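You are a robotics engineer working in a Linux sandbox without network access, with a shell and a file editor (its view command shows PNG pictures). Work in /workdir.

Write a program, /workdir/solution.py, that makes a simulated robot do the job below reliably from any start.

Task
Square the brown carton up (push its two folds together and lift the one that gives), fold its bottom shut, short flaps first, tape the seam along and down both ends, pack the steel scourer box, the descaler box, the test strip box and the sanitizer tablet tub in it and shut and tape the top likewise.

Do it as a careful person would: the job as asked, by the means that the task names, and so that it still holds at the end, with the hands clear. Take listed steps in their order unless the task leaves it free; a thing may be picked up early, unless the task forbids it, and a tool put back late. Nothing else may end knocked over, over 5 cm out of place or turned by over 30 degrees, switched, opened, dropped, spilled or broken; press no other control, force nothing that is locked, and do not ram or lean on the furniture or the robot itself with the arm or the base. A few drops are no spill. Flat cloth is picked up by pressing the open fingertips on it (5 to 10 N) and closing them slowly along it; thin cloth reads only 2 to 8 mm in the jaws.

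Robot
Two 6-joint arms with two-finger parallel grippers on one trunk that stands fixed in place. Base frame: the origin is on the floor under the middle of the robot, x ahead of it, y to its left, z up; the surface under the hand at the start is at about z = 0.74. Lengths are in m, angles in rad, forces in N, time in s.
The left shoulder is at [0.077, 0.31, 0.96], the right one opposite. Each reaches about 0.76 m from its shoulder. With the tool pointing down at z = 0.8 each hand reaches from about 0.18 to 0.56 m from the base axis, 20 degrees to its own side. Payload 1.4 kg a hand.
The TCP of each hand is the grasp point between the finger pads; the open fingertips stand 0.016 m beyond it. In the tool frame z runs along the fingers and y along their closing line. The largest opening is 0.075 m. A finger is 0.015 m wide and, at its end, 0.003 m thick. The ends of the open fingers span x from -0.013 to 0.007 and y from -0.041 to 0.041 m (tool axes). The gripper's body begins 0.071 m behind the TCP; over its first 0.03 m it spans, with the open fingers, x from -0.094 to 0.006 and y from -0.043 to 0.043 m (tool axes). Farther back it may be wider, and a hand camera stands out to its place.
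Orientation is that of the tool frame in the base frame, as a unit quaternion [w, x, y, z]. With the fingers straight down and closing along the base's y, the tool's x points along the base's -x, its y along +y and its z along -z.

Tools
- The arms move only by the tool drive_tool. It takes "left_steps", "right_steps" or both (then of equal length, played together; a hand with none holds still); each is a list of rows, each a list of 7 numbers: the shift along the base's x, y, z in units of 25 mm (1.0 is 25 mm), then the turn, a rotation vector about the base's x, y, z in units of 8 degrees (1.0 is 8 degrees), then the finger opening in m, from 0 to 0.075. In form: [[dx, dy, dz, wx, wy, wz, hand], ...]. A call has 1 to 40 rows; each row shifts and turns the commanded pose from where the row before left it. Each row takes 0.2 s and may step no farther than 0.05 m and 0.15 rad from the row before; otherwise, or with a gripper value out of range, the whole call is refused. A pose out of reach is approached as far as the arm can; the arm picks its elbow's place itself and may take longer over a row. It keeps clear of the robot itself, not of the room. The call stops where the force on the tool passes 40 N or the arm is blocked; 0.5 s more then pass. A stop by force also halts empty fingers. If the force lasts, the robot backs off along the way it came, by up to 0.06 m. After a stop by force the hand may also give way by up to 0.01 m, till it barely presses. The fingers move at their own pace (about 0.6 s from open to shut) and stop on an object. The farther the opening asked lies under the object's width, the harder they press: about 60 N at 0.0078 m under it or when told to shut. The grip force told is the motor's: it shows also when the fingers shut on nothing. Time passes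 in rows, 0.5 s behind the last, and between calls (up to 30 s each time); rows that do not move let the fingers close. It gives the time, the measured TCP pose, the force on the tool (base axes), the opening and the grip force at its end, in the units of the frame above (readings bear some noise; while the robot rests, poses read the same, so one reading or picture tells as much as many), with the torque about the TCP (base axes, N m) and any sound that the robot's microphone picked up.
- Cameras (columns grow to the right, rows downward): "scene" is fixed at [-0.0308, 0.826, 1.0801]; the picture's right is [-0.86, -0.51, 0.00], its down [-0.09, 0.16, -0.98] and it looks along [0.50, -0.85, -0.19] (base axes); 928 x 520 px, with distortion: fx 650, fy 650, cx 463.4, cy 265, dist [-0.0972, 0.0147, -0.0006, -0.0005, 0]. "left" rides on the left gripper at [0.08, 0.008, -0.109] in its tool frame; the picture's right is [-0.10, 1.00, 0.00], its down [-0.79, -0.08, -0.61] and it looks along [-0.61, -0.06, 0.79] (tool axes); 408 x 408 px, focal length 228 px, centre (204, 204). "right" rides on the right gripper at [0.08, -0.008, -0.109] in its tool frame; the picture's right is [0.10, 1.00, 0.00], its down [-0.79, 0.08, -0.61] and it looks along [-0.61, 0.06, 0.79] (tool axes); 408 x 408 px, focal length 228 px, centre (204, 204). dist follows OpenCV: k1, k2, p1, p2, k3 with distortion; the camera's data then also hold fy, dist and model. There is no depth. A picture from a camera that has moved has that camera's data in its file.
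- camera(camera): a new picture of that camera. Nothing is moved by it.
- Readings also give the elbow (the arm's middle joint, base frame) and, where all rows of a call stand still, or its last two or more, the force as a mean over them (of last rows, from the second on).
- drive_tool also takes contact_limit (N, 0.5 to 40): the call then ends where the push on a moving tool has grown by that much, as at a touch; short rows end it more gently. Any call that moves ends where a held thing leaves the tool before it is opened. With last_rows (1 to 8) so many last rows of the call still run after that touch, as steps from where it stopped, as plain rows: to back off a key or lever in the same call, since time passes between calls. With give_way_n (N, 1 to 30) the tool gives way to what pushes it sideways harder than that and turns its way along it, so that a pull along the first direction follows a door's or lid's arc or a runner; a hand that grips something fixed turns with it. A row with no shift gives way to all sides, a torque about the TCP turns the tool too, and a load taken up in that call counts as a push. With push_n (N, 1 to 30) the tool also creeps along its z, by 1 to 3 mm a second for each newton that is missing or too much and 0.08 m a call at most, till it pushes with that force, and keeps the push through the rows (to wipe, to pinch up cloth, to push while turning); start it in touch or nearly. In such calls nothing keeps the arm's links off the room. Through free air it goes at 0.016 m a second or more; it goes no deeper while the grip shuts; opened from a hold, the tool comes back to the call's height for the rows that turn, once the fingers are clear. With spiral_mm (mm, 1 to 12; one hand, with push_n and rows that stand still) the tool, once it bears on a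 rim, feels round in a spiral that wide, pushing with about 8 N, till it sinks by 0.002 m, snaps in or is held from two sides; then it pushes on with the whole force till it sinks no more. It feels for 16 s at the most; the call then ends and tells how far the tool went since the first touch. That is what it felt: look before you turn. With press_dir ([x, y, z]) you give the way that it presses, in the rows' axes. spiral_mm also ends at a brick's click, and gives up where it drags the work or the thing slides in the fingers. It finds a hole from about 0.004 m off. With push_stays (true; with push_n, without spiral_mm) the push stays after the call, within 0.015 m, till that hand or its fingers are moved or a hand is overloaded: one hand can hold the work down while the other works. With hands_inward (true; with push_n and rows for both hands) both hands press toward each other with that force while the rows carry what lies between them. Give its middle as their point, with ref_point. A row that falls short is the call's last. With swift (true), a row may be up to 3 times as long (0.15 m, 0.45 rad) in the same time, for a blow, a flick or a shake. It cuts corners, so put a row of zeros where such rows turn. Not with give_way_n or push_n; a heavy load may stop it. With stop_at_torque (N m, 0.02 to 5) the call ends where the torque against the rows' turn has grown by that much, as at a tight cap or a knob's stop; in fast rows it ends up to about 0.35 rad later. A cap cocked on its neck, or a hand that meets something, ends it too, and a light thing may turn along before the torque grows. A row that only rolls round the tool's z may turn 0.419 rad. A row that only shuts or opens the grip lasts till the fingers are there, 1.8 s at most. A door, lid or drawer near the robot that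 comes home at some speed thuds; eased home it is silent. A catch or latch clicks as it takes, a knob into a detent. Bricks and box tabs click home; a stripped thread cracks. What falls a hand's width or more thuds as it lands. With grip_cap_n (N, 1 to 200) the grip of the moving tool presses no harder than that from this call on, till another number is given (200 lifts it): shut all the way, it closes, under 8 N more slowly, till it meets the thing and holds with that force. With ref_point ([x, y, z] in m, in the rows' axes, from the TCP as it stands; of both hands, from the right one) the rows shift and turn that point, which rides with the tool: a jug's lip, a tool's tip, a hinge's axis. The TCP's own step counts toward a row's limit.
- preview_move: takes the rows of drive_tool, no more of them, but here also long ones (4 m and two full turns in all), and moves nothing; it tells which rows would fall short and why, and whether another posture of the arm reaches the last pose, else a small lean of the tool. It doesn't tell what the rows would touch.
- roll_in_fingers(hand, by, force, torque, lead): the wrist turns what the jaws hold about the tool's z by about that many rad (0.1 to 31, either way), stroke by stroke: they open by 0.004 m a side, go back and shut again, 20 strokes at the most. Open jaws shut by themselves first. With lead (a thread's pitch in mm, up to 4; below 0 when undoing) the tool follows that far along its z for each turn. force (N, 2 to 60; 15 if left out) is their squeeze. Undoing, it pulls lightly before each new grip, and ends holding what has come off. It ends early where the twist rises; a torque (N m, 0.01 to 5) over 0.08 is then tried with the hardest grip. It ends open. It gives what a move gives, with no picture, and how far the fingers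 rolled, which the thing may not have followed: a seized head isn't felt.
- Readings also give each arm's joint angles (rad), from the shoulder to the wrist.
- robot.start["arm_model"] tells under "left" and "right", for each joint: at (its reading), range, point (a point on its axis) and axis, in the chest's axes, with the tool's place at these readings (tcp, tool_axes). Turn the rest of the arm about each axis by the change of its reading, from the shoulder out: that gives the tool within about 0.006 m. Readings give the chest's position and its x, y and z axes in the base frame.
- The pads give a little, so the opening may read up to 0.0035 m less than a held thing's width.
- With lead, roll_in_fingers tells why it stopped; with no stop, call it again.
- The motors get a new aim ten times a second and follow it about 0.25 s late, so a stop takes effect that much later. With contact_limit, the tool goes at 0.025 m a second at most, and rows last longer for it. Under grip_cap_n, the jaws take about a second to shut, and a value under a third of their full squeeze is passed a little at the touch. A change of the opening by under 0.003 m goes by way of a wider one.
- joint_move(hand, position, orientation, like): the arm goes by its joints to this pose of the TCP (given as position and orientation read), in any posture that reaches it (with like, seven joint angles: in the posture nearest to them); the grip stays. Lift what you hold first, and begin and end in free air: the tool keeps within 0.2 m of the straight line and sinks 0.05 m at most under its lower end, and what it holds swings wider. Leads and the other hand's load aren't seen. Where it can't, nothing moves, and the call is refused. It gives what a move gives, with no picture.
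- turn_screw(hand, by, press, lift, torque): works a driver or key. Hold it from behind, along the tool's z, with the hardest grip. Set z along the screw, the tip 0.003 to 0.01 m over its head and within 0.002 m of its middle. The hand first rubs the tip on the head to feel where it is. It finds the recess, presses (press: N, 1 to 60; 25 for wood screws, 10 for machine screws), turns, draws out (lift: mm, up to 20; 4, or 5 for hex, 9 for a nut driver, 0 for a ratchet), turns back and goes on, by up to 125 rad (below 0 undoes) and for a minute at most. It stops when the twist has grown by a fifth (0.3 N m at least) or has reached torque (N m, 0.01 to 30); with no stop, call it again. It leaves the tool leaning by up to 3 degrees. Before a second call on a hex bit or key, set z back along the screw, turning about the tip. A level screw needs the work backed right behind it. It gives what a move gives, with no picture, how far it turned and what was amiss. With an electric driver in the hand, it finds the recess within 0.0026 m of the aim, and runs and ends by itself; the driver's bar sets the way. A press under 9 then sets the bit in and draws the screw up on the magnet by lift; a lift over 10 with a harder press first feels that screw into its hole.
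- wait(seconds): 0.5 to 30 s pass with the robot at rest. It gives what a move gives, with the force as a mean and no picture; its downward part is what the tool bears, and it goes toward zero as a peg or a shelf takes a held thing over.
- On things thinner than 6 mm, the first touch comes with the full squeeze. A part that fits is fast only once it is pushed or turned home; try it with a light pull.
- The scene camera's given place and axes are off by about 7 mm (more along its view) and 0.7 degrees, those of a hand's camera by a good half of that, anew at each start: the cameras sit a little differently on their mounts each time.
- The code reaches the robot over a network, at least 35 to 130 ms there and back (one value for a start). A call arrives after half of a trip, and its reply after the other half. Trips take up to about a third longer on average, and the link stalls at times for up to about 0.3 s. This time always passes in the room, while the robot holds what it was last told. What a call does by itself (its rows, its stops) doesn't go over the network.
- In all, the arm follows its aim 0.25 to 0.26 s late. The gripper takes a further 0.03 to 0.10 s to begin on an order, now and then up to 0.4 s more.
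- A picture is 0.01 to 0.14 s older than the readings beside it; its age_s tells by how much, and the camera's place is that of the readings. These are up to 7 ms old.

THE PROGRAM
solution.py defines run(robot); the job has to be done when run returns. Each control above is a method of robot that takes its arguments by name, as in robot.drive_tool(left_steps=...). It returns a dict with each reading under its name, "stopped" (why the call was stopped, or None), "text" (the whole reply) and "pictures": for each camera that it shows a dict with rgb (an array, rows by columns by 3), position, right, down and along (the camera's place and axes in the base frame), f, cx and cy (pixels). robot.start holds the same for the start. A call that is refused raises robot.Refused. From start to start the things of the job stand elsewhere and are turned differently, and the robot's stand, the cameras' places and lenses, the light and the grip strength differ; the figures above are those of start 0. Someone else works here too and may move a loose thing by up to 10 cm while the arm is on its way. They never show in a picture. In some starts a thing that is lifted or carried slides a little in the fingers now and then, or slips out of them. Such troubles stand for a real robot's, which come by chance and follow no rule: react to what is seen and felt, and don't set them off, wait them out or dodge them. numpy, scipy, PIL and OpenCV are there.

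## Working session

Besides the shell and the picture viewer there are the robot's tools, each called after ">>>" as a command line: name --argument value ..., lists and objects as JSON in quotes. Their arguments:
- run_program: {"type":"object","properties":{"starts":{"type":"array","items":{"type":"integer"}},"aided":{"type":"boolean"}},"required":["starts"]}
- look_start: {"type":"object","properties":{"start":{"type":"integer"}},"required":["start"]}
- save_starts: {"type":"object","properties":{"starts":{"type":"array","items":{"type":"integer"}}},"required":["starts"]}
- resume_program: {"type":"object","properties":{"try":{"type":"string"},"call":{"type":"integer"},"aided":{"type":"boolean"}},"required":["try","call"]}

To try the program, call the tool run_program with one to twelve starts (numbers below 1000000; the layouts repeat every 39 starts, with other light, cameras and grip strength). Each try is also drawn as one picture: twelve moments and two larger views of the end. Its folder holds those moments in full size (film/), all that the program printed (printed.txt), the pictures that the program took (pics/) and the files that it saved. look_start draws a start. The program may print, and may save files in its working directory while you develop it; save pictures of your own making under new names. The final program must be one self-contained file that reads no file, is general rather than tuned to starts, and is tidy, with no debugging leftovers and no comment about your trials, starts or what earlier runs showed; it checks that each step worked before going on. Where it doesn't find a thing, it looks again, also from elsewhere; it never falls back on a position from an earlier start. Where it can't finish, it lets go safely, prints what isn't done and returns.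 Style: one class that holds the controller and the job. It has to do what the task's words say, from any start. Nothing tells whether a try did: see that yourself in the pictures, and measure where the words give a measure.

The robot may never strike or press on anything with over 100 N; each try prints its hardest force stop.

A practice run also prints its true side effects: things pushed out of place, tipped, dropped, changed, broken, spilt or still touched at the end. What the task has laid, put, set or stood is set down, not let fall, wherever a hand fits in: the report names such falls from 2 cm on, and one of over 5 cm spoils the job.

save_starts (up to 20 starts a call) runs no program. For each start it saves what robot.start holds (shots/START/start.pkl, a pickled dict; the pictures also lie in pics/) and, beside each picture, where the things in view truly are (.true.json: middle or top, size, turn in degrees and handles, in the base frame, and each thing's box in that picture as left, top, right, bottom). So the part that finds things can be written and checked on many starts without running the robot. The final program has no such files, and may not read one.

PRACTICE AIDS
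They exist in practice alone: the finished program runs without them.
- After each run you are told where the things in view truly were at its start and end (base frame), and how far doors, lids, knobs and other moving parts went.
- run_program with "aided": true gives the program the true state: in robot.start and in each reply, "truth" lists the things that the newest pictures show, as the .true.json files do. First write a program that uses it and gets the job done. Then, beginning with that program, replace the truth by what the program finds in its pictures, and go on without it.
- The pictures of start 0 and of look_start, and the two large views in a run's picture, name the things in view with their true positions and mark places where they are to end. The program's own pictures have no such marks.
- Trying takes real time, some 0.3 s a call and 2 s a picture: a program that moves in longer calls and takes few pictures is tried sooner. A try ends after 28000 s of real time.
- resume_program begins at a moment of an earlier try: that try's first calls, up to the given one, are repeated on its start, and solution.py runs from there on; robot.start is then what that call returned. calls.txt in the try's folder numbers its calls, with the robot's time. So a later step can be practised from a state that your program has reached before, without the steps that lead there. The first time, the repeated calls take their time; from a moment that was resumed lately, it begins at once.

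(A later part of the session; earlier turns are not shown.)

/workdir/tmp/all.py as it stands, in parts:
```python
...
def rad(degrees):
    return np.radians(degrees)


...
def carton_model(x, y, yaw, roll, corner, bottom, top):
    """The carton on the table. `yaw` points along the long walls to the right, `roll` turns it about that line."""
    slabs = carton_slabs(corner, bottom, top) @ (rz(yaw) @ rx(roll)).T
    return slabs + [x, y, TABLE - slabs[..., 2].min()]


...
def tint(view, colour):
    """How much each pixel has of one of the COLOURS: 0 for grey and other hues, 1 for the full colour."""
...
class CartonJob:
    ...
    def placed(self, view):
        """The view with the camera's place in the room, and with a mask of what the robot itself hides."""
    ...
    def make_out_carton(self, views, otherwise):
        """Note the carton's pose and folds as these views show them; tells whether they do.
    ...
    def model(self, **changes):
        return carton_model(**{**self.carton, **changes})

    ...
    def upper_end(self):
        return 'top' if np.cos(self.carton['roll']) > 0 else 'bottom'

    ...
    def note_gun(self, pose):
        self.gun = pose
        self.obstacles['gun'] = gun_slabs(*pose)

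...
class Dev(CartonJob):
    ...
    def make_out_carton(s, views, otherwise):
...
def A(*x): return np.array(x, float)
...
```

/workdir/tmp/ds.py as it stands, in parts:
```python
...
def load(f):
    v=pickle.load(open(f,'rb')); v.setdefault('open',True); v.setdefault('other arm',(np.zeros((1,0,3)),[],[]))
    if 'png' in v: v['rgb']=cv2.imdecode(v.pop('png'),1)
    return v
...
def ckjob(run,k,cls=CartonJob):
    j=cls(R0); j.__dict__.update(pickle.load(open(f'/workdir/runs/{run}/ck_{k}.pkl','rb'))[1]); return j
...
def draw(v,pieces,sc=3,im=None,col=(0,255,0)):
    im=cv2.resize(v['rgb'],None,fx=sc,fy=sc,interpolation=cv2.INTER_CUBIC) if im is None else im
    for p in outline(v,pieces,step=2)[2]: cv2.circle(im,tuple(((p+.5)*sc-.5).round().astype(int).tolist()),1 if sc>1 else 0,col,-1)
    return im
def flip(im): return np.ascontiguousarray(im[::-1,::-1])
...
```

```bash
cd /workdir; cat src/z_dev.py b.sh tmp/ds.py tmp/v1.py tmp/t5.py tmp/da.sh
```

```text
import pickle, os, sys, traceback, time
np.set_printoptions(precision=4, suppress=True, linewidth=200)
LOG = open('log.txt', 'a', buffering=1) if not globals().get('OFFLINE') else open(os.devnull, 'w')
def mm(v): return np.round(np.asarray(v) * 1e3).astype(int).tolist()
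def dg(v): return np.round(np.degrees(v)).astype(int).tolist()
class Spy:
    def __init__(s, r, n): s.r = r; s.n = n; s.start = r.start; s.Refused = r.Refused; s.last = []; s.t = 0
    def __getattr__(s, k):
        def f(**kw):
            o = getattr(s.r, k)(**kw); s.n += 1; s.t = o.get('t', s.t)
            if k == 'camera': s.last.append(o)
            else:
                s.last = []
                extra = [l for l in o['text'].split('\n') if not l.startswith(('left_', 'right_', 't:', 'chest', 'stops so far', 'stopped in', 'left joints', 'right joints'))]
                extra = [l for l in extra if 'heard' not in l or re.sub(r'heard|rip|snap|at|[^a-z]', '', l)]
                if extra or o['stopped']: print('  >>', s.n, o['stopped'] or '', *extra, file=LOG)
            return o
        return f
def caller(k=2):
    f = sys._getframe(k)
    while f.f_code.co_name in ('follow', 'look_at', '<listcomp>', 'approach', 'look', 'planned', 'choose', 'f'): f = f.f_back
    return f.f_code.co_name
class Dev(CartonJob):
    dry = False; trust = True; hover = False
    def grips(s, h): return s.dry or CartonJob.grips(s, h)
    def note(s, *a): print('  ', s.robot.n, *[mm(x) if isinstance(x, np.ndarray) else x for x in a], file=LOG)
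    def ck(s, name):
        d = {k: v for k, v in s.__dict__.items() if k not in ('robot', 'lacks')}
        if not s.dry: pickle.dump((s.robot.n, d), open(f'ck_{name}.pkl', 'wb'))
        print('CK', name, s.robot.n, 't=%.0f' % s.robot.t, file=LOG)
    def things(s): return {t['name'].replace('brown carton', 'bc'): t for o in s.robot.last for t in o.get('truth', [])}
    def snap(s, *cams):
        for c in cams: s.robot.camera(camera=c)
        return s.things()
    def look(s, hand):
        if s.dry: return dict(hand=hand)
        v = CartonJob.look(s, hand); T = {t['name'].replace('brown carton', 'bc'): t for t in s.robot.last[-1].get('truth', [])}
        d = {k: x for k, x in v.items() if k not in ('chroma', 'hidden', 'rgb')}
        pickle.dump(dict(d, png=cv2.imencode('.png', v['rgb'])[1], truth=T, carton=dict(s.carton), errors=s.errors, gunpose=s.gun, items=dict(s.items), grasp=s.grasp, tag=caller(), n=s.robot.n), open('view_%04d.pkl' % s.robot.n, 'wb')); return v
    def st(s, tag, *hands, at=(0, 0, 0)):
        for h in hands:
            p, R = s.pose(h, at); p1, R1 = s.aimed(h, at)
            s.note(tag, h[0], p, 'e', p - p1, dg(turn_vector(R @ R1.T)), 'F', s.reply[h + '_wrist_force'], 'w', s.reply[h + '_width'])
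    def follow(s, paths, first=0, last=None, step=0.015):
        CartonJob.follow(s, paths, first, last, step)
        if not s.dry: s.note(caller(), first, last, *[x for h, p in paths.items() for at in [p[first:last][-1].get('at', (0, 0, 0))] for x in (h[0], s.pose(h, at)[0] - s.aimed(h, at)[0])])
    def push(s, paths, first=0, last=None, **k):
        n = s.robot.n; ok = CartonJob.push(s, paths, first, last, **k)
        if not s.dry: s.note('push', ok, s.robot.n - n, 'calls', *[x for h, p in paths.items() for to in [p[first:last][-1]] for x in (h[0], s.pose(h, to['at'])[0] - to['p'], np.round(s.wrench[h][:3], 1).tolist())])
        return ok
    def approach(s, paths):
        CartonJob.approach(s, paths)
        if s.hover and not s.dry: s.look('left')
    def choose(s, plan, usual, *a, **k):
        t = time.time(); x, worst = CartonJob.choose(s, plan, usual, *a, **k); name = getattr(plan, 'func', plan).__qualname__.split('.')[1]
        s.worst = getattr(s, 'worst', {}); why = s.why(plan(*x), k.get('but', a[1] if len(a) > 1 else ())) if worst > .6 else ''
        if name != 'plan_carry': s.worst[name] = max(s.worst.get(name, (0, '')), (worst, why))
        if name not in ('travel', 'plan_carry', 'look_at', 'hold_flaps', 'back_carton') or worst > .7 and name != 'plan_carry' or worst < .9 and name == 'plan_carry': s.note('plan', name, *(['%.3g' % v for v in x] if name != 'travel' else []), '| %.2f %.1fs' % (worst, time.time() - t), why)
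        return x, worst
    def why(s, paths, but):
        s.shortfalls(paths, s.slabs(*but))
        out = [(l.max(), f'{k if isinstance(k, str) else k[0][0] + " " + k[1]} {[int(i) for i in np.unravel_index(l.argmax(), l.shape)]}') for k, l in s.lacks.items() if l.size]
        return '; '.join('%s %.1f' % (n, v) for v, n in sorted(out)[::-1][:2])
    def attempt(s, step, *a):
        def logged(*a):
            try: step(*a)
            except Failed as e: s.note('FAILED', step.__name__, e, [(f.name, f.lineno) for f in traceback.extract_tb(e.__traceback__)][1:]); print(s.robot.n, step.__name__, end=' '); raise
        return CartonJob.attempt(s, logged, *a)
    def true_carton(s, T):
        c = dict(s.carton); p = None
        for a, b in (('bc left wall', 'bc right wall'), ('bc', 'bc back wall')):
            if a in T and b in T: p = (np.array(T[a]['centre']) + T[b]['centre']) / 2
        if p is None or 'bc' not in T: return None
        yaw = rad(T['bc']['yaw']); c.update(x=p[0], y=p[1], yaw=yaw + np.pi * np.round((c['yaw'] - yaw) / np.pi), z=p[2])
        for n in ('left', 'right'):
            if f'bc {n} wall' in T: c['corner'] = rad(T[f'bc {n} wall']['now'])
        for end in ('bottom', 'top'):
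            f = lambda *ns: [T[f'bc {n} {end} flap']['now'] for n in ns if f'bc {n} {end} flap' in T]
            c[end] = pairs(*[np.mean(f(*ns) or [np.degrees(c[end][k])]) for k, ns in enumerate((('front', 'back'), ('left', 'right')))])
        return c
    def make_out_carton(s, views, otherwise):
        if s.dry: return True
        t = time.process_time(); was = dict(s.carton); ok = CartonJob.make_out_carton(s, views, otherwise); t = time.process_time() - t; got = dict(s.carton); s.carton = was
        T = s.snap('scene') if s.robot.last and 'truth' in s.robot.last[-1] else {}; c = s.true_carton(T); s.carton = got
        end = s.upper_end(); s.note('carton', ok, int(s.info[0]), float(s.info[1]), '%.1fs' % t, 'at', mm([got['x'], got['y']]), dg([got['yaw'], got['roll'], got['corner']]), dg(got[end]), 'moved', mm([got['x'] - was['x'], got['y'] - was['y']]), dg(got['yaw'] - was['yaw']))
        if c:
            z = c.pop('z'); pickle.dump((T, c, [otherwise]), open('true_%04d.pkl' % s.robot.n, 'wb'))
            s.note('   true: err', mm([got['x'] - c['x'], got['y'] - c['y']]), dg([got['yaw'] - c['yaw'], got['corner'] - c['corner']]), 'z', mm(z - carton_model(**c)[::3].mean((0, 1))[2]), {n[3:].replace(' flap', '').replace('bottom', 'b'): round(t['now']) for n, t in sorted(T.items()) if t.get('now', 0) > 3 and n not in ('bc back wall', 'bc right wall')})
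            if not s.trust:
                c['roll'] = min([was['roll']] + [o['roll'] for o in otherwise if 'roll' in o], key=lambda r: abs(z - carton_model(**dict(c, roll=r))[::3].mean((0, 1))[2]))
                s.note_carton(**c); return True
        return ok
    def make_out_gun(s, views, near):
        if s.dry: return True
        ok = CartonJob.make_out_gun(s, views, near); t = s.things().get('red tape gun')
        s.note('gun', ok, caller(3), *([s.gun[:2], dg(s.gun[2]), 'moved', s.gun[:2] - near[:2]] if ok else []), *(['err', s.gun[:2] - t['centre'][:2], dg(s.gun[2] - rad(t['yaw'])), 'tilt', t['tilt']] if ok and t else []))
        return ok
    def make_out_item(s, views, name, **k):
        if s.dry: return True
        was = s.items.get(name); ok = CartonJob.make_out_item(s, views, name, **k); t = s.things().get(name)
        if ok and s.items[name] is not was or caller() == 'carry_item':
            p, yaw, size = s.items[name]
            s.note('item', name[:8], ok, caller(), p[:2], dg(yaw), 'SIDE' * (size != ITEMS[name]), *(['moved', (p - was[0])[:2]] if was else []), *(['err', p[:2] - t['centre'][:2], round((np.degrees(yaw) - t['yaw'] + 90) % 180 - 90)] if t else []))
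        return ok
    def carry_item(s, name, hand, path):
        ok = CartonJob.carry_item(s, name, hand, path)
        if ok and not s.dry:
            t = s.snap(hand).get(name); m, u, v = s.carton_axes()
            if t: s.note('set down', name[:8], hand, np.array(t['centre']), 'in carton', (t['centre'] - m) @ np.c_[u, v], round((t['yaw'] - np.degrees(s.carton['yaw']) + 90) % 180 - 90), 'tilt', t['tilt'])
        return ok
    def move(s, *a, **k):
        n = s.rips; CartonJob.move(s, *a, **k); c = caller()
        if c in ('tape_seam', 'tape_end') and not s.dry and isinstance(k.get('right'), dict):
            to = k['right']; top, way = s.seam(); ax = np.c_[way, np.cross(UP, way), UP]
            s.note(c, (to['p'] - top) @ ax, 'e', (s.pose('right', to['at'])[0] - to['p']) @ ax, 'l', (s.pose('left', TIP)[0] - s.aimed('left', TIP)[0]) @ ax, 'w', s.reply['right_width'], 'rips', s.rips - n)
        if s.dry and c in ('tape_seam', 'tape_end'): s.rips += 1
    def chain(s, first=0, last=None):
        for k, (name, step, *a) in list(enumerate(s.stages()))[first:last]:
            s.stage = name; print('==', k, name, file=LOG); step(*a); s.ck(k + 1)
def which(j):
    p = j.robot.start['right_position']
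    return min(range(39), key=lambda k: np.abs(np.subtract(pickle.load(open(f'/workdir/shots/{k}/start.pkl', 'rb'))['right_position'], p)).sum())
def Rx(d): return rx(rad(d))
def Ry(d): return ry(rad(d))
def Rz(d): return rz(rad(d))
def A(*x): return np.array(x, float)
def run(robot):
    n = 0; d = None
    if RESUME: n, d = pickle.load(open('/workdir/runs/%s/ck_%s.pkl' % RESUME, 'rb'))
    j = Dev(Spy(robot, n))
    if d: j.__dict__.update(d); j.reply = robot.start if 'left_position' in robot.start else j.reply
    try: script(j); print('done', j.robot.n)
    except Exception as e: print(traceback.format_exc(), file=LOG); print('END', j.robot.n, getattr(j, 'stage', ''), repr(e))
#!/bin/bash
# ./b.sh <<E (RESUME=..., def script(j)) E  -> solution.py
cat > tmp/script.py; cat src/[a-z]_*.py tmp/script.py > solution.py; python3 -m py_compile solution.py
exec(open('/workdir/tmp/hd.py').read())
sys.path.insert(0,'/workdir/tmp'); from vm import sheet
def load(f):
    v=pickle.load(open(f,'rb')); v.setdefault('open',True); v.setdefault('other arm',(np.zeros((1,0,3)),[],[]))
    if 'png' in v: v['rgb']=cv2.imdecode(v.pop('png'),1)
    return v
def views(run): return [load(f) for f in sorted(glob.glob(f'/workdir/runs/{run}/view_*.pkl'))]
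def job(s,cls=CartonJob):
    class R: start=pickle.load(open(f'/workdir/shots/{s}/start.pkl','rb'))
    return cls(R)
def ckjob(run,k,cls=CartonJob):
    j=cls(R0); j.__dict__.update(pickle.load(open(f'/workdir/runs/{run}/ck_{k}.pkl','rb'))[1]); return j
def runviews(run,k=1):
    j=ckjob(run,k); return j,[j.placed(v) for v in views(run)]
S56=[0,5,10,13,14,22,25,29,32,37]
def truth(V):
    T={}
    for v in V: T.update(v['truth'])
    return T
ERR=pickle.load(open('/workdir/tmp/err2.pkl','rb'))
def calibrated(s,run='056',cls=CartonJob):
    j=job(s,cls); j.errors=ERR[s]; V=[j.placed(v) for v in views(f'{run}_start{s}')]; return j,V,truth(V)
def ortho(v,z,x0,x1,y0,y1,res,im=None):
    X,Y=np.meshgrid(np.arange(x1,x0,-res),np.arange(y1,y0,-res),indexing='ij'); uv=project(v,np.dstack([X,Y,0*X+z])).astype(np.float32)
    return cv2.remap((v['rgb']*(1-v['hidden'][...,None]) if im is None else im),uv[...,0],uv[...,1],cv2.INTER_LINEAR)
def draw(v,pieces,sc=3,im=None,col=(0,255,0)):
    im=cv2.resize(v['rgb'],None,fx=sc,fy=sc,interpolation=cv2.INTER_CUBIC) if im is None else im
    for p in outline(v,pieces,step=2)[2]: cv2.circle(im,tuple(((p+.5)*sc-.5).round().astype(int).tolist()),1 if sc>1 else 0,col,-1)
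    return im
def flip(im): return np.ascontiguousarray(im[::-1,::-1])
def crop(v,im,p,r=90,sc=3):
    x,y=np.clip(project(v,p),r,408-r).astype(int); return np.ascontiguousarray(im[(y-r)*sc:(y+r)*sc,(x-r)*sc:(x+r)*sc][::-1,::-1])
def fit(V,c,shape,g,lee,re=(8,4,3,2)): return fit_outline(V,c,lambda x:(shape(*x),[v['eye'] for v in V]),g,lee,re)
def untwist(s,V):
    """move the views into the true frame (takes out the common shift)"""
    t=A(*L[s]['m'][:2],rad(L[s]['yaw'])); f=fit(V[:5]+V[6:11],'card',flat_carton,t,[.01,.01,.03])[0]; R=rz(t[2]-f[2])
    for v in V: p,a=v['eye']; v['eye']=R@(p-A(*f[:2],0))+A(*t[:2],0),R@a
exec(open('/workdir/tmp/ds.py').read())
ims=[]
for a in sys.argv[1:]:
    run,n=a.split(':'); n=int(n)
    j=ckjob(run,1); W=[load(f) for k in (2,1) if os.path.exists(f:=f'runs/{run}/view_{n-k:04d}.pkl')]; W=[j.placed(v) for v in W]
    T,c,(o,)=pickle.load(open(f'runs/{run}/true_{n:04d}.pkl','rb'))
    j.carton=dict(W[0]['carton']); j.squared=not any('corner' in x for x in o)
    print(a,j.make_out_carton(W,o),j.info)
    for v in W:
        ims.append(draw(v,j.model(),1)); ims.append(np.uint8(np.dstack([tint(v,'card')*200*(1-v['hidden'])]*3)))
ims+= [0*ims[0]]*(-len(ims)%4)
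cv2.imwrite('tmp/o.png',np.vstack([np.hstack(ims[k:k+4]) for k in range(0,len(ims),4)])[...,::-1])
exec(open('/workdir/tmp/ds.py').read())
import re
for run in sorted(glob.glob('/workdir/runs/064_*')):
    run=run.split('/')[-1]
    if not os.path.exists(f'/workdir/runs/{run}/ck_1.pkl'): continue
    j=ckjob(run,1); V=[v for v in views(run)]; print(run,end=': ')
    for f in sorted(glob.glob(f'/workdir/runs/{run}/true_*.pkl')):
        n=int(f[-8:-4]); T,c,(o,)=pickle.load(open(f,'rb')); W=[v for v in V if n-3<v['n']<n]
        for v in W: v.pop('gun',0)
        W=[j.placed(v) for v in W]; j.carton=dict(W[0]['carton']); j.squared=not any('corner' in x for x in o)
        if abs(np.cos(j.carton['roll']))<.5: continue
        e=j.upper_end(); was=dg(j.carton[e])
        ok=j.make_out_carton(W,o); g=j.carton
        err=np.degrees(g[e]-np.minimum(c[e],rad(95)))
        if np.abs(err).max()>12 or not ok: print(f'\n   {n} {ok} {len(W)} was',was,'got',dg(g[e]),'true',dg(c[e]),end='')
        else: print('.',end='')
    print()
#!/bin/bash
# da.sh first last [layouts]
a=$1; b=$2; shift 2; L=(${@:-$(seq 0 38 | grep -v '^12$')}); n=${#L[@]}
(timeout 570 python3 tmp/dryall.py $a $b ${L[@]:0:$((n/2))} > tmp/d0.txt 2>&1 &  timeout 570 python3 tmp/dryall.py $a $b ${L[@]:$((n/2))} > tmp/d1.txt 2>&1; wait); cat tmp/d0.txt tmp/d1.txt | cut -c1-230
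```

```bash
cd /workdir; ls runs | tr '\n' ' ' | cut -c1-1500; echo; for r in 058 060 063 064 066 068; do echo $r $(ls runs/${r}_*/true_*.pkl 2>/dev/null | wc -l); done; cat tmp/hd.py; grep -h -A1 "carton \(True\|False\)" runs/066_start29/log.txt | cut -c1-200
```

```text
002_start1 004_start8 005_start8 006_start8 007_start3 008_start8 009_start8 010_start8 011_start8 012_start8 013_start8 014_start8 015_start8 016_start8 017_start3 017_start5 017_start8 018_start8 019_start8 020_start8 021_start8 022_start8 023_start8 024_start3 024_start8 025_start8 026_start8 027_start8 028_start8 029_start8 030_start8 031_start8 032_start8 033_start8 034_start8 035_start8 036_start8 037_start8 038_start8 039_start8 040_start8 041_start8 042_start8 043_start8 044_start8 045_start8 046_start8 047_start8 048_start8 049_start8 050_start8 051_start8 052_start8 053_start8 054_start8 055_start8 056_start0 056_start10 056_start13 056_start14 056_start22 056_start25 056_start29 056_start32 056_start37 056_start5 057_start29 057_start5 057_start8 058_start0 058_start13 058_start16 058_start25 058_start29 058_start32 058_start37 058_start5 058_start8 059_start0 060_start16 060_start25 060_start29 060_start32 060_start5 061_start29 062_start29 063_start29 064_start0 064_start11 064_start13 064_start16 064_start19 064_start2 064_start25 064_start29 064_start32 064_start37 064_start5 064_start8 065_start8 066_start0 066_start11 066_start13 066_start16 066_start19 066_start2 066_start25 066_start29 066_start32 066_start37 066_start5 066_start8 067_start11 068_start32 068_start5 

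058 39
060 13
063 1
064 90
066 138
068 0
import os; os.environ["OPENBLAS_NUM_THREADS"]="1"
import sys,glob
RESUME=None; OFFLINE=True
exec(compile(''.join(open(f).read() for f in sorted(glob.glob('/workdir/src/[a-z]_*.py'))),'/workdir/tmp/all.py','exec')); open('/workdir/tmp/all.py','w').write(''.join(open(f).read() for f in sorted(glob.glob('/workdir/src/[a-z]_*.py'))))
class R0: start=pickle.load(open('/workdir/shots/8/start.pkl','rb'))
L=pickle.load(open('/workdir/tmp/lay.pkl','rb'))
def parked(j):
    for h in SIDE: j.aim[h]=rad([25*SIDE[h],0,78,72,0,0])
def gripped():
    f=sys._getframe()
    while f:
        if f.f_code.co_name=='take_gun': return .022
        if 'size' in f.f_locals and f.f_code.co_name=='carry_item': return f.f_locals['size'][1]
        f=f.f_back
    return 0.
class Fake:
    Refused=RuntimeError; time=0
    def __init__(s,k=8): s.start=pickle.load(open(f'/workdir/shots/{k}/start.pkl','rb'))
    def state(s):
        o=dict(s.start,stopped=None,text='t:',t=s.time); J=s.J
        for h,sd in SIDE.items():
            a=J.aim[h]; g=-sd; o[h+'_joint angles']=[g*a[0],a[1],0,a[2],a[3],np.pi/2-g*a[4],g*a[5]]; o[h+'_width']=max(J.opening[h],gripped())
        return o
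    def drive_tool(s,**k): s.time+=.6+.2*max(len(v) for n,v in k.items() if 'steps' in n); return s.state()
    def wait(s,seconds): s.time+=seconds; return s.state()
    def joint_move(s,**k): return s.state()
    def camera(s,camera): return s.start
def dryjob(k,cls=None):
    r=Fake(k); j=r.J=(cls or Dev)(Spy(r,0)); j.dry=True; T=L[k]; parked(j); j.reply=r.state()
    for h in SIDE: j.command[h]=forward(h,j.aim[h])[:2]
    x,y=T['m'][:2]; j.note_carton(x=x,y=y,yaw=rad(T['yaw']),roll=-np.pi/2,corner=rad(2),bottom=np.zeros(4),top=np.zeros(4))
    for n in ITEMS: j.note_item(n,A(*T[n]['centre'][:2],TABLE),rad(T[n]['yaw']),ITEMS[n])
    g=T.get('red tape gun',{}); j.note_gun(A(*g['centre'][:2],rad(g['yaw'])) if 'centre' in g else A(x+.04,y-.28,0))
    t=T.get('blue tea towel',{}); j.edge=max(.162,t['centre'][0]-.192 if 'centre' in t else x-.2); j.obstacles['leaflet']=leaflet(max(x+.25,.575),y-.03,-np.pi/2)
    return j
   68 carton True 194 0.69 0.5s at [533, -171] [-121, -90, 93] [0, 1, 1, 5] moved [-16, -24] 3
   68    true: err [6, 1] [1, 1] z 0 {'left wall': 92}
--
   80 carton True 194 0.71 0.3s at [403, -188] [-73, -180, 88] [0, 1, 3, 1] moved [4, 12] 2
   80    true: err [3, 7] [1, 1] z -1 {'left wall': 87}
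--
   88 carton True 191 0.64 0.2s at [396, -185] [-74, -180, 90] [3, 90, -1, 90] moved [-7, 3] -1
   88    true: err [-6, 7] [0, 3] z -1 {'left b': 105, 'left wall': 88, 'right b': 105}
--
   109 carton True 191 0.57 0.2s at [403, -183] [-74, -180, 92] [51, 90, 52, 90] moved [7, 2] 0
   109    true: err [0, 9] [0, 4] z -1 {'back b': 51, 'front b': 52, 'left b': 102, 'left wall': 88, 'right b': 96}
--
   131 carton True 103 0.71 0.2s at [404, -184] [-75, -180, 89] [90, 90, 90, 90] moved [1, -1] -1
   131    true: err [-2, 11] [0, 1] z -1 {'back b': 90, 'front b': 90, 'left b': 102, 'left wall': 88, 'right b': 96}
--
   156 carton True 237 0.67 0.2s at [406, -188] [-74, -180, 86] [94, 90, 92, 90] moved [2, -4] 1
   156    true: err [1, 1] [0, -2] z -1 {'back b': 90, 'front b': 90, 'left b': 102, 'left wall': 88, 'right b': 96}
--
   162 carton True 294 0.77 0.2s at [406, -191] [40, -180, 88] [94, 90, 91, 91] moved [-1, -3] 3
   162    true: err [0, 3] [-1, 1] z -1 {'back b': 90, 'front b': 90, 'left b': 102, 'left wall': 88, 'right b': 96}
--
   168 carton True 250 0.72 0.2s at [411, -190] [114, -180, 89] [95, 90, 93, 91] moved [6, 1] 8
   168    true: err [1, 4] [2, 1] z -1 {'back b': 90, 'front b': 90, 'left b': 102, 'left wall': 88, 'right b': 96}
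--
   186 carton True 119 0.8 0.2s at [408, -183] [-66, -180, 86] [94, 90, 91, 91] moved [-3, 7] 0
   186    true: err [-2, 11] [2, -1] z -1 {'back b': 90, 'front b': 90, 'left b': 102, 'left wall': 88, 'right b': 96}
--
   211 carton True 209 0.64 0.2s at [404, -183] [-68, -180, 87] [95, 90, 92, 91] moved [-4, 0] -2
   211    true: err [1, 3] [1, -1] z -1 {'back b': 90, 'front b': 90, 'left b': 102, 'left wall': 88, 'right b': 96}
--
   221 carton True 201 0.75 0.3s at [397, -201] [-74, -270, 88] [92, 90, 88, 91] moved [-2, -1] 1
   221    true: err [-2, 3] [-1, 0] z 0 {'back b': 90, 'front b': 90, 'left b': 101, 'left wall': 88, 'right b': 94}
--
   233 carton True 261 0.78 0.4s at [406, -199] [-73, -360, 88] [3, 1, 2, 3] moved [7, 1] 1
   233    true: err [1, 5] [0, 0] z -1 {'back b': 90, 'front b': 90, 'left b': 100, 'left wall': 88, 'right b': 92}
--
   343 carton True 246 0.75 0.2s at [412, -198] [-71, -360, 88] [2, 0, 0, 3] moved [6, 1] 2
   343    true: err [1, 6] [0, 0] z -1 {'front b': 90, 'left b': 90, 'left wall': 88, 'right b': 90}
--
   351 carton True 234 0.6 0.2s at [413, -197] [-71, -360, 86] [1, 90, 1, 90] moved [0, 1] 0
   351    true: err [1, 5] [0, -1] z -1 {'front b': 90, 'left b': 90, 'left top': 83, 'left wall': 88, 'right b': 90, 'right top': 84}
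--
   376 carton True 281 0.7 0.2s at [414, -195] [-71, -360, 88] [55, 90, 56, 90] moved [1, 3] 0
   376    true: err [2, 5] [0, -2] z -1 {'back b': 90, 'back top': 53, 'front b': 90, 'front top': 52, 'left b': 90, 'left top': 88, 'left wall': 90, 'right b': 90, 'right top': 88}
--
   401 carton True 138 0.75 0.2s at [411, -194] [-70, -360, 90] [91, 90, 91, 90] moved [-2, 1] 1
   401    true: err [-2, 6] [1, 1] z -1 {'back b': 90, 'back top': 90, 'front top': 90, 'left top': 90, 'left wall': 90, 'right b': 90, 'right top': 90}
--
   426 carton True 291 0.7 0.2s at [412, -192] [-70, -360, 89] [93, 90, 81, 90] moved [1, 2] 0
   426    true: err [1, 4] [1, 0] z -1 {'back top': 90, 'front top': 90, 'left top': 90, 'left wall': 90, 'right top': 90}
--
   432 carton True 289 0.68 0.2s at [413, -188] [38, -360, 90] [94, 90, 89, 91] moved [1, 4] 1
   432    true: err [-1, 6] [0, 1] z -1 {'back top': 90, 'front top': 90, 'left top': 90, 'left wall': 90, 'right top': 90}
--
   438 carton True 275 0.64 0.2s at [414, -188] [108, -360, 89] [95, 90, 93, 90] moved [1, 0] -2
   438    true: err [0, 5] [0, -1] z -1 {'back top': 90, 'front top': 90, 'left top': 90, 'left wall': 90, 'right top': 90}
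--
   456 carton True 144 0.76 0.2s at [414, -187] [-72, -360, 90] [96, 91, 95, 90] moved [0, 1] 0
   456    true: err [1, 6] [0, 0] z -1 {'back top': 90, 'front top': 90, 'left top': 90, 'left wall': 90, 'right top': 90}
--
   481 carton True 296 0.7 0.2s at [413, -184] [-72, -360, 89] [97, 90, 81, 91] moved [-1, 3] 0
   481    true: err [2, 4] [0, 0] z -1 {'back top': 90, 'front top': 90, 'left top': 90, 'left wall': 90, 'right top': 90}
```

```bash
cd /workdir; cat > tmp/t6.py <<'E'
exec(open('/workdir/tmp/ds.py').read())
def cases(pats):
    for pat in pats:
      for run in sorted(glob.glob(f'/workdir/runs/{pat}')):
        run=run.split('/')[-1]
        fs=sorted(glob.glob(f'/workdir/runs/{run}/true_*.pkl'))
        cks=sorted(glob.glob(f'/workdir/runs/{run}/ck_*.pkl'))
        if not cks: continue
        for f in fs: yield run,int(f[-8:-4]),cks[0][:-4].split('_')[-1]
def case(run,n,ck=1):
    j=ckjob(run,ck); T,c,(o,)=pickle.load(open(f'/workdir/runs/{run}/true_{n:04d}.pkl','rb'))
    W=[load(f) for k in (2,1) if os.path.exists(f:=f'/workdir/runs/{run}/view_{n-k:04d}.pkl')]
    for v in W: v.pop('gun',0)
    W=[j.placed(v) for v in W]; j.carton=dict(W[0]['carton']); j.squared=not any('corner' in x for x in o)
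    if 'gunpose' in W[0] and W[0]['gunpose'] is not None:
        j.note_gun(W[0]['gunpose'])
        if len(W)==1: del j.obstacles['gun']
    z=np.mean([T[k]['centre'][2] for k in ('bc','bc back wall') if k in T]) if 'bc back wall' in T else np.mean([T[k]['centre'][2] for k in ('bc left wall','bc right wall')])
    c['roll']=min([j.carton['roll']]+[x['roll'] for x in o if 'roll' in x],key=lambda r:abs(z-carton_model(**dict(c,roll=r))[::3].mean((0,1))[2]))
    return j,W,T,c,o
if __name__=='__main__':
    out=[]
    for run,n,ck in cases(sys.argv[1:]):
        j,W,T,c,o=case(run,n,ck); was=dict(j.carton); t=time.process_time()
        ok=j.make_out_carton(W,o); t=time.process_time()-t; g=j.carton; e=j.upper_end()
        standing=abs(np.cos(g['roll']))>.5
        fl=np.degrees(g[e]-np.minimum(c[e],rad(95)))[::2]*standing
        out.append(dict(run=run,n=n,ok=ok,info=j.info,t=t,nv=len(W),d=A(g['x']-c['x'],g['y']-c['y']),yaw=np.degrees(g['yaw']-c['yaw']),corner=np.degrees(g['corner']-c['corner']),roll=np.degrees(g['roll']-c['roll']),fl=fl,
                        moved=A(c['x']-was['x'],c['y']-was['y'],np.degrees(c['yaw']-was['yaw'])/1e3),tc=np.degrees(c['corner']),troll=np.degrees(c['roll'])))
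    pickle.dump(out,open(f'/workdir/tmp/t6_{sys.argv[1][:3]}.pkl','wb'))
E
cat > tmp/t6r.py <<'E'
import pickle,sys,numpy as np
out=[o for f in sys.argv[1:] for o in pickle.load(open(f'/workdir/tmp/t6_{f}.pkl','rb'))]
for run in {o['run'] for o in out}:
    os_=[o for o in out if o['run']==run]; m=np.median([o['d'] for o in os_ if o['ok']] or [np.zeros(2)],0)*(len(os_)>3)
    for o in os_: o['e']=(o['d']-m)*1e3
for o in out:
    if not o['ok'] or np.linalg.norm(o['e'])>10 or abs(o['yaw'])>3.5 or abs(o['corner'])>5 or abs(o['roll'])>1 or np.abs(o['fl']).max()>13:
        print(o['run'],o['n'],o['ok'],o['nv'],'info',*np.round(o['info'],2),'e',o['e'].round(),'yaw %.0f corner %.0f (%.0f) roll %.0f (%.0f)'%(o['yaw'],o['corner'],o['tc'],o['roll'],o['troll']),'fl',o['fl'].round(),'moved',(o['moved']*1e3).round())
g=[o for o in out if o['ok']]
q=lambda v:np.percentile(v,[50,90,98]).round(2)
print(len(out),'e',q([np.linalg.norm(o['e']) for o in g]),'yaw',q([abs(o['yaw']) for o in g]),'corner',q([abs(o['corner']) for o in g]),'share',np.percentile([o['info'][1] for o in g],[2,10,50]).round(2),'t',q([o['t'] for o in g]))
E
cat > tmp/t6.sh <<'E'
(python3 tmp/t6.py '064_*' & python3 tmp/t6.py '066_*'; wait); python3 tmp/t6r.py 064 066
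E
time bash tmp/t6.sh
```

```text
064_start0 127 True 1 info 128.0 0.65 e [-1.  1.] yaw 0 corner -0 (88) roll 0 (-180) fl [  5. -70.] moved [  1. -13.  -1.]
064_start11 66 False 2 info 146.0 0.47 e [ 8. 21.] yaw -2 corner -4 (92) roll 0 (-90) fl [0. 0.] moved [ -6. -22.   2.]
064_start11 139 True 1 info 182.0 0.91 e [3. 0.] yaw -1 corner -0 (88) roll 0 (-180) fl [  0. -70.] moved [ 2. -2.  0.]
064_start11 162 True 1 info 165.0 0.85 e [-1. -1.] yaw -1 corner -0 (88) roll 0 (-180) fl [  1. -70.] moved [ 2. -1.  0.]
064_start13 167 True 2 info 161.0 0.56 e [-1.  0.] yaw 0 corner -8 (22) roll 0 (-90) fl [-0. -0.] moved [-39. 152.  -0.]
064_start13 190 False 2 info 49.0 0.18 e [ 13. -22.] yaw -2 corner 46 (42) roll 0 (-90) fl [-0. -0.] moved [-12.  21.   2.]
064_start16 73 True 2 info 203.0 0.57 e [-8. -6.] yaw -6 corner 5 (84) roll 0 (-180) fl [ 0. -0.] moved [-0. 10.  0.]
064_start19 175 False 2 info 114.0 0.45 e [ 34. -79.] yaw -1 corner 66 (22) roll 0 (-90) fl [-0. -0.] moved [-37.  82.   1.]
064_start2 57 False 2 info 151.0 0.49 e [ 1. 13.] yaw 0 corner -4 (92) roll 0 (-90) fl [-0. -0.] moved [ -3. -17.  -0.]
064_start2 164 True 2 info 186.0 0.52 e [-1.  1.] yaw 1 corner 1 (89) roll 0 (-180) fl [-41.   6.] moved [-3. -3.  7.]
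064_start2 187 True 1 info 147.0 0.76 e [3. 2.] yaw 1 corner -1 (89) roll 0 (-180) fl [  8. -80.] moved [-4. -4. -0.]
064_start2 210 True 1 info 122.0 0.67 e [-1.  0.] yaw 1 corner -2 (89) roll 0 (-180) fl [  4. -80.] moved [-2. -4. -1.]
064_start2 233 True 1 info 132.0 0.72 e [ 0. -0.] yaw 1 corner -1 (89) roll 0 (-180) fl [  4. -80.] moved [-4. -5. -1.]
064_start25 71 False 2 info 124.0 0.43 e [-107.    4.] yaw 29 corner 35 (59) roll -90 (-90) fl [2. 2.] moved [107.  -4. -29.]
064_start25 75 False 2 info 122.0 0.41 e [-107.    4.] yaw 29 corner 35 (59) roll -90 (-90) fl [2. 2.] moved [107.  -4. -29.]
064_start29 69 False 2 info 94.0 0.42 e [-175.  -53.] yaw -11 corner 0 (92) roll 0 (-180) fl [6. 6.] moved [176.  49.  11.]
064_start29 73 True 2 info 170.0 0.72 e [-1. 12.] yaw 0 corner 11 (92) roll 0 (-180) fl [ 6. -6.] moved [176.  49.  11.]
064_start29 112 False 2 info 121.0 0.46 e [5. 6.] yaw -7 corner 9 (84) roll 0 (-180) fl [-17. -25.] moved [ -4. -10.   7.]
064_start29 116 False 2 info 101.0 0.25 e [5. 6.] yaw -7 corner 9 (84) roll 0 (-180) fl [-17. -25.] moved [ -4. -10.   7.]
064_start37 109 True 2 info 184.0 0.58 e [ 9. -6.] yaw 0 corner 1 (56) roll 0 (-180) fl [ 5. -1.] moved [ 72. 118.  14.]
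064_start37 134 False 2 info 146.0 0.42 e [ -2. -75.] yaw -17 corner 7 (48) roll 0 (-180) fl [54. 54.] moved [-0. 77. 17.]
064_start37 138 False 2 info 121.0 0.36 e [ -2. -75.] yaw -17 corner 7 (48) roll 0 (-180) fl [54. 54.] moved [-0. 77. 17.]
066_start11 85 True 2 info 199.0 0.69 e [-3.  0.] yaw -5 corner 1 (84) roll 0 (-180) fl [0. 1.] moved [ 1. 11.  1.]
066_start16 75 False 2 info 146.0 0.48 e [  4. -33.] yaw -0 corner 19 (73) roll 0 (-180) fl [-1. -1.] moved [-4. 29.  0.]
066_start16 79 True 2 info 181.0 0.62 e [ 8. -8.] yaw -0 corner 4 (73) roll 0 (-180) fl [1. 8.] moved [-4. 29.  0.]
066_start19 61 True 2 info 202.0 0.64 e [22.  2.] yaw 0 corner 0 (92) roll 0 (-90) fl [-0.  0.] moved [  0. -15.  -1.]
066_start19 73 True 2 info 163.0 0.51 e [-22.  -2.] yaw -28 corner 17 (80) roll 0 (-180) fl [90. -1.] moved [-3. 20.  0.]
066_start19 93 False 2 info 91.0 0.33 e [82. 34.] yaw -31 corner 13 (84) roll 0 (-180) fl [28. 28.] moved [-61. -31.  31.]
066_start19 97 False 2 info 82.0 0.28 e [82. 34.] yaw -31 corner 13 (84) roll 0 (-180) fl [28. 28.] moved [-61. -31.  31.]
066_start2 121 True 1 info 123.0 0.72 e [2. 2.] yaw 1 corner -1 (88) roll 0 (-180) fl [  1. -78.] moved [-3. -6. -2.]
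066_start2 127 True 1 info 110.0 0.67 e [3. 2.] yaw 1 corner -1 (88) roll 0 (-180) fl [  2. -77.] moved [-5. -4. -1.]
066_start2 181 False 2 info 149.0 0.42 e [-10.  -0.] yaw -3 corner -4 (88) roll 0 (-180) fl [4. 6.] moved [ 7. -3.  3.]
066_start2 238 False 2 info 122.0 0.42 e [ 4. -1.] yaw -1 corner 2 (88) roll 0 (-270) fl [0. 0.] moved [-6. -2.  1.]
066_start2 264 False 2 info 136.0 0.48 e [1. 0.] yaw 1 corner -0 (88) roll 0 (-270) fl [-0.  0.] moved [-3. -3. -1.]
066_start25 89 False 2 info 77.0 0.24 e [-12.  22.] yaw 3 corner 18 (68) roll 0 (-90) fl [0. 0.] moved [  8. -32.  -3.]
066_start25 93 False 2 info 66.0 0.2 e [-12.  22.] yaw 3 corner 18 (68) roll 0 (-90) fl [0. 0.] moved [  8. -32.  -3.]
066_start37 75 True 2 info 177.0 0.53 e [-22.  -5.] yaw -16 corner 7 (80) roll 0 (-180) fl [-1. -0.] moved [-3. 21.  1.]
066_start37 102 True 2 info 216.0 0.62 e [-4.  1.] yaw -4 corner 3 (88) roll 0 (-180) fl [ 2. -0.] moved [ 2. -1. -2.]
066_start37 137 True 2 info 205.0 0.62 e [-2.  2.] yaw -4 corner 4 (88) roll 0 (-180) fl [-5. 11.] moved [31. -3.  7.]
066_start5 126 False 2 info 157.0 0.5 e [-4.  7.] yaw -1 corner 18 (20) roll 0 (-90) fl [ 0. -0.] moved [ 1. -5.  1.]
066_start5 178 False 2 info 159.0 0.48 e [ 6. -2.] yaw -1 corner 7 (12) roll 0 (-90) fl [0. 0.] moved [-10.   3.   1.]
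066_start8 98 True 2 info 229.0 0.66 e [-1.  5.] yaw 1 corner 5 (88) roll 0 (-180) fl [-9. 10.] moved [51. 10. -1.]
228 e [ 1.66  4.64 11.61] yaw [0.61 1.6  4.08] corner [0.84 2.71 4.99] share [0.53 0.57 0.7 ] t [0.23 0.56 0.6 ]
real	0m46.575s
user	1m18.051s
sys	0m1.073s
```

```bash
cd /workdir; cat > tmp/v2.py <<'E'
import sys; A_=sys.argv[1:]; __name__='x'
exec(open('/workdir/tmp/t6.py').read())
ims=[]
for a in A_:
    run,n=a.split(':'); j,W,T,c,o=case(run,int(n))
    print(a,j.make_out_carton(W,o),j.info)
    for v in W:
        im=draw(v,carton_model(**c),1,col=(0,0,255)); im=draw(v,j.model(),1,im)
        ims.append(flip(im)); ims.append(flip(np.uint8(np.dstack([tint(v,'card')*200*(1-v['hidden'])+60*v['hidden']*k for k in (0,0,1)]))))
ims+= [0*ims[0]]*(-len(ims)%4)
cv2.imwrite('tmp/o.png',np.vstack([np.hstack(ims[k:k+4]) for k in range(0,len(ims),4)])[...,::-1])
E
python3 tmp/v2.py 066_start19:73 066_start37:75 066_start2:181 066_start16:75
```

```text
066_start19:73 True (np.int64(163), np.float64(0.51))
066_start37:75 True (np.int64(177), np.float64(0.53))
066_start2:181 False (np.int64(149), np.float64(0.42))
066_start16:75 False (np.int64(146), np.float64(0.48))
```

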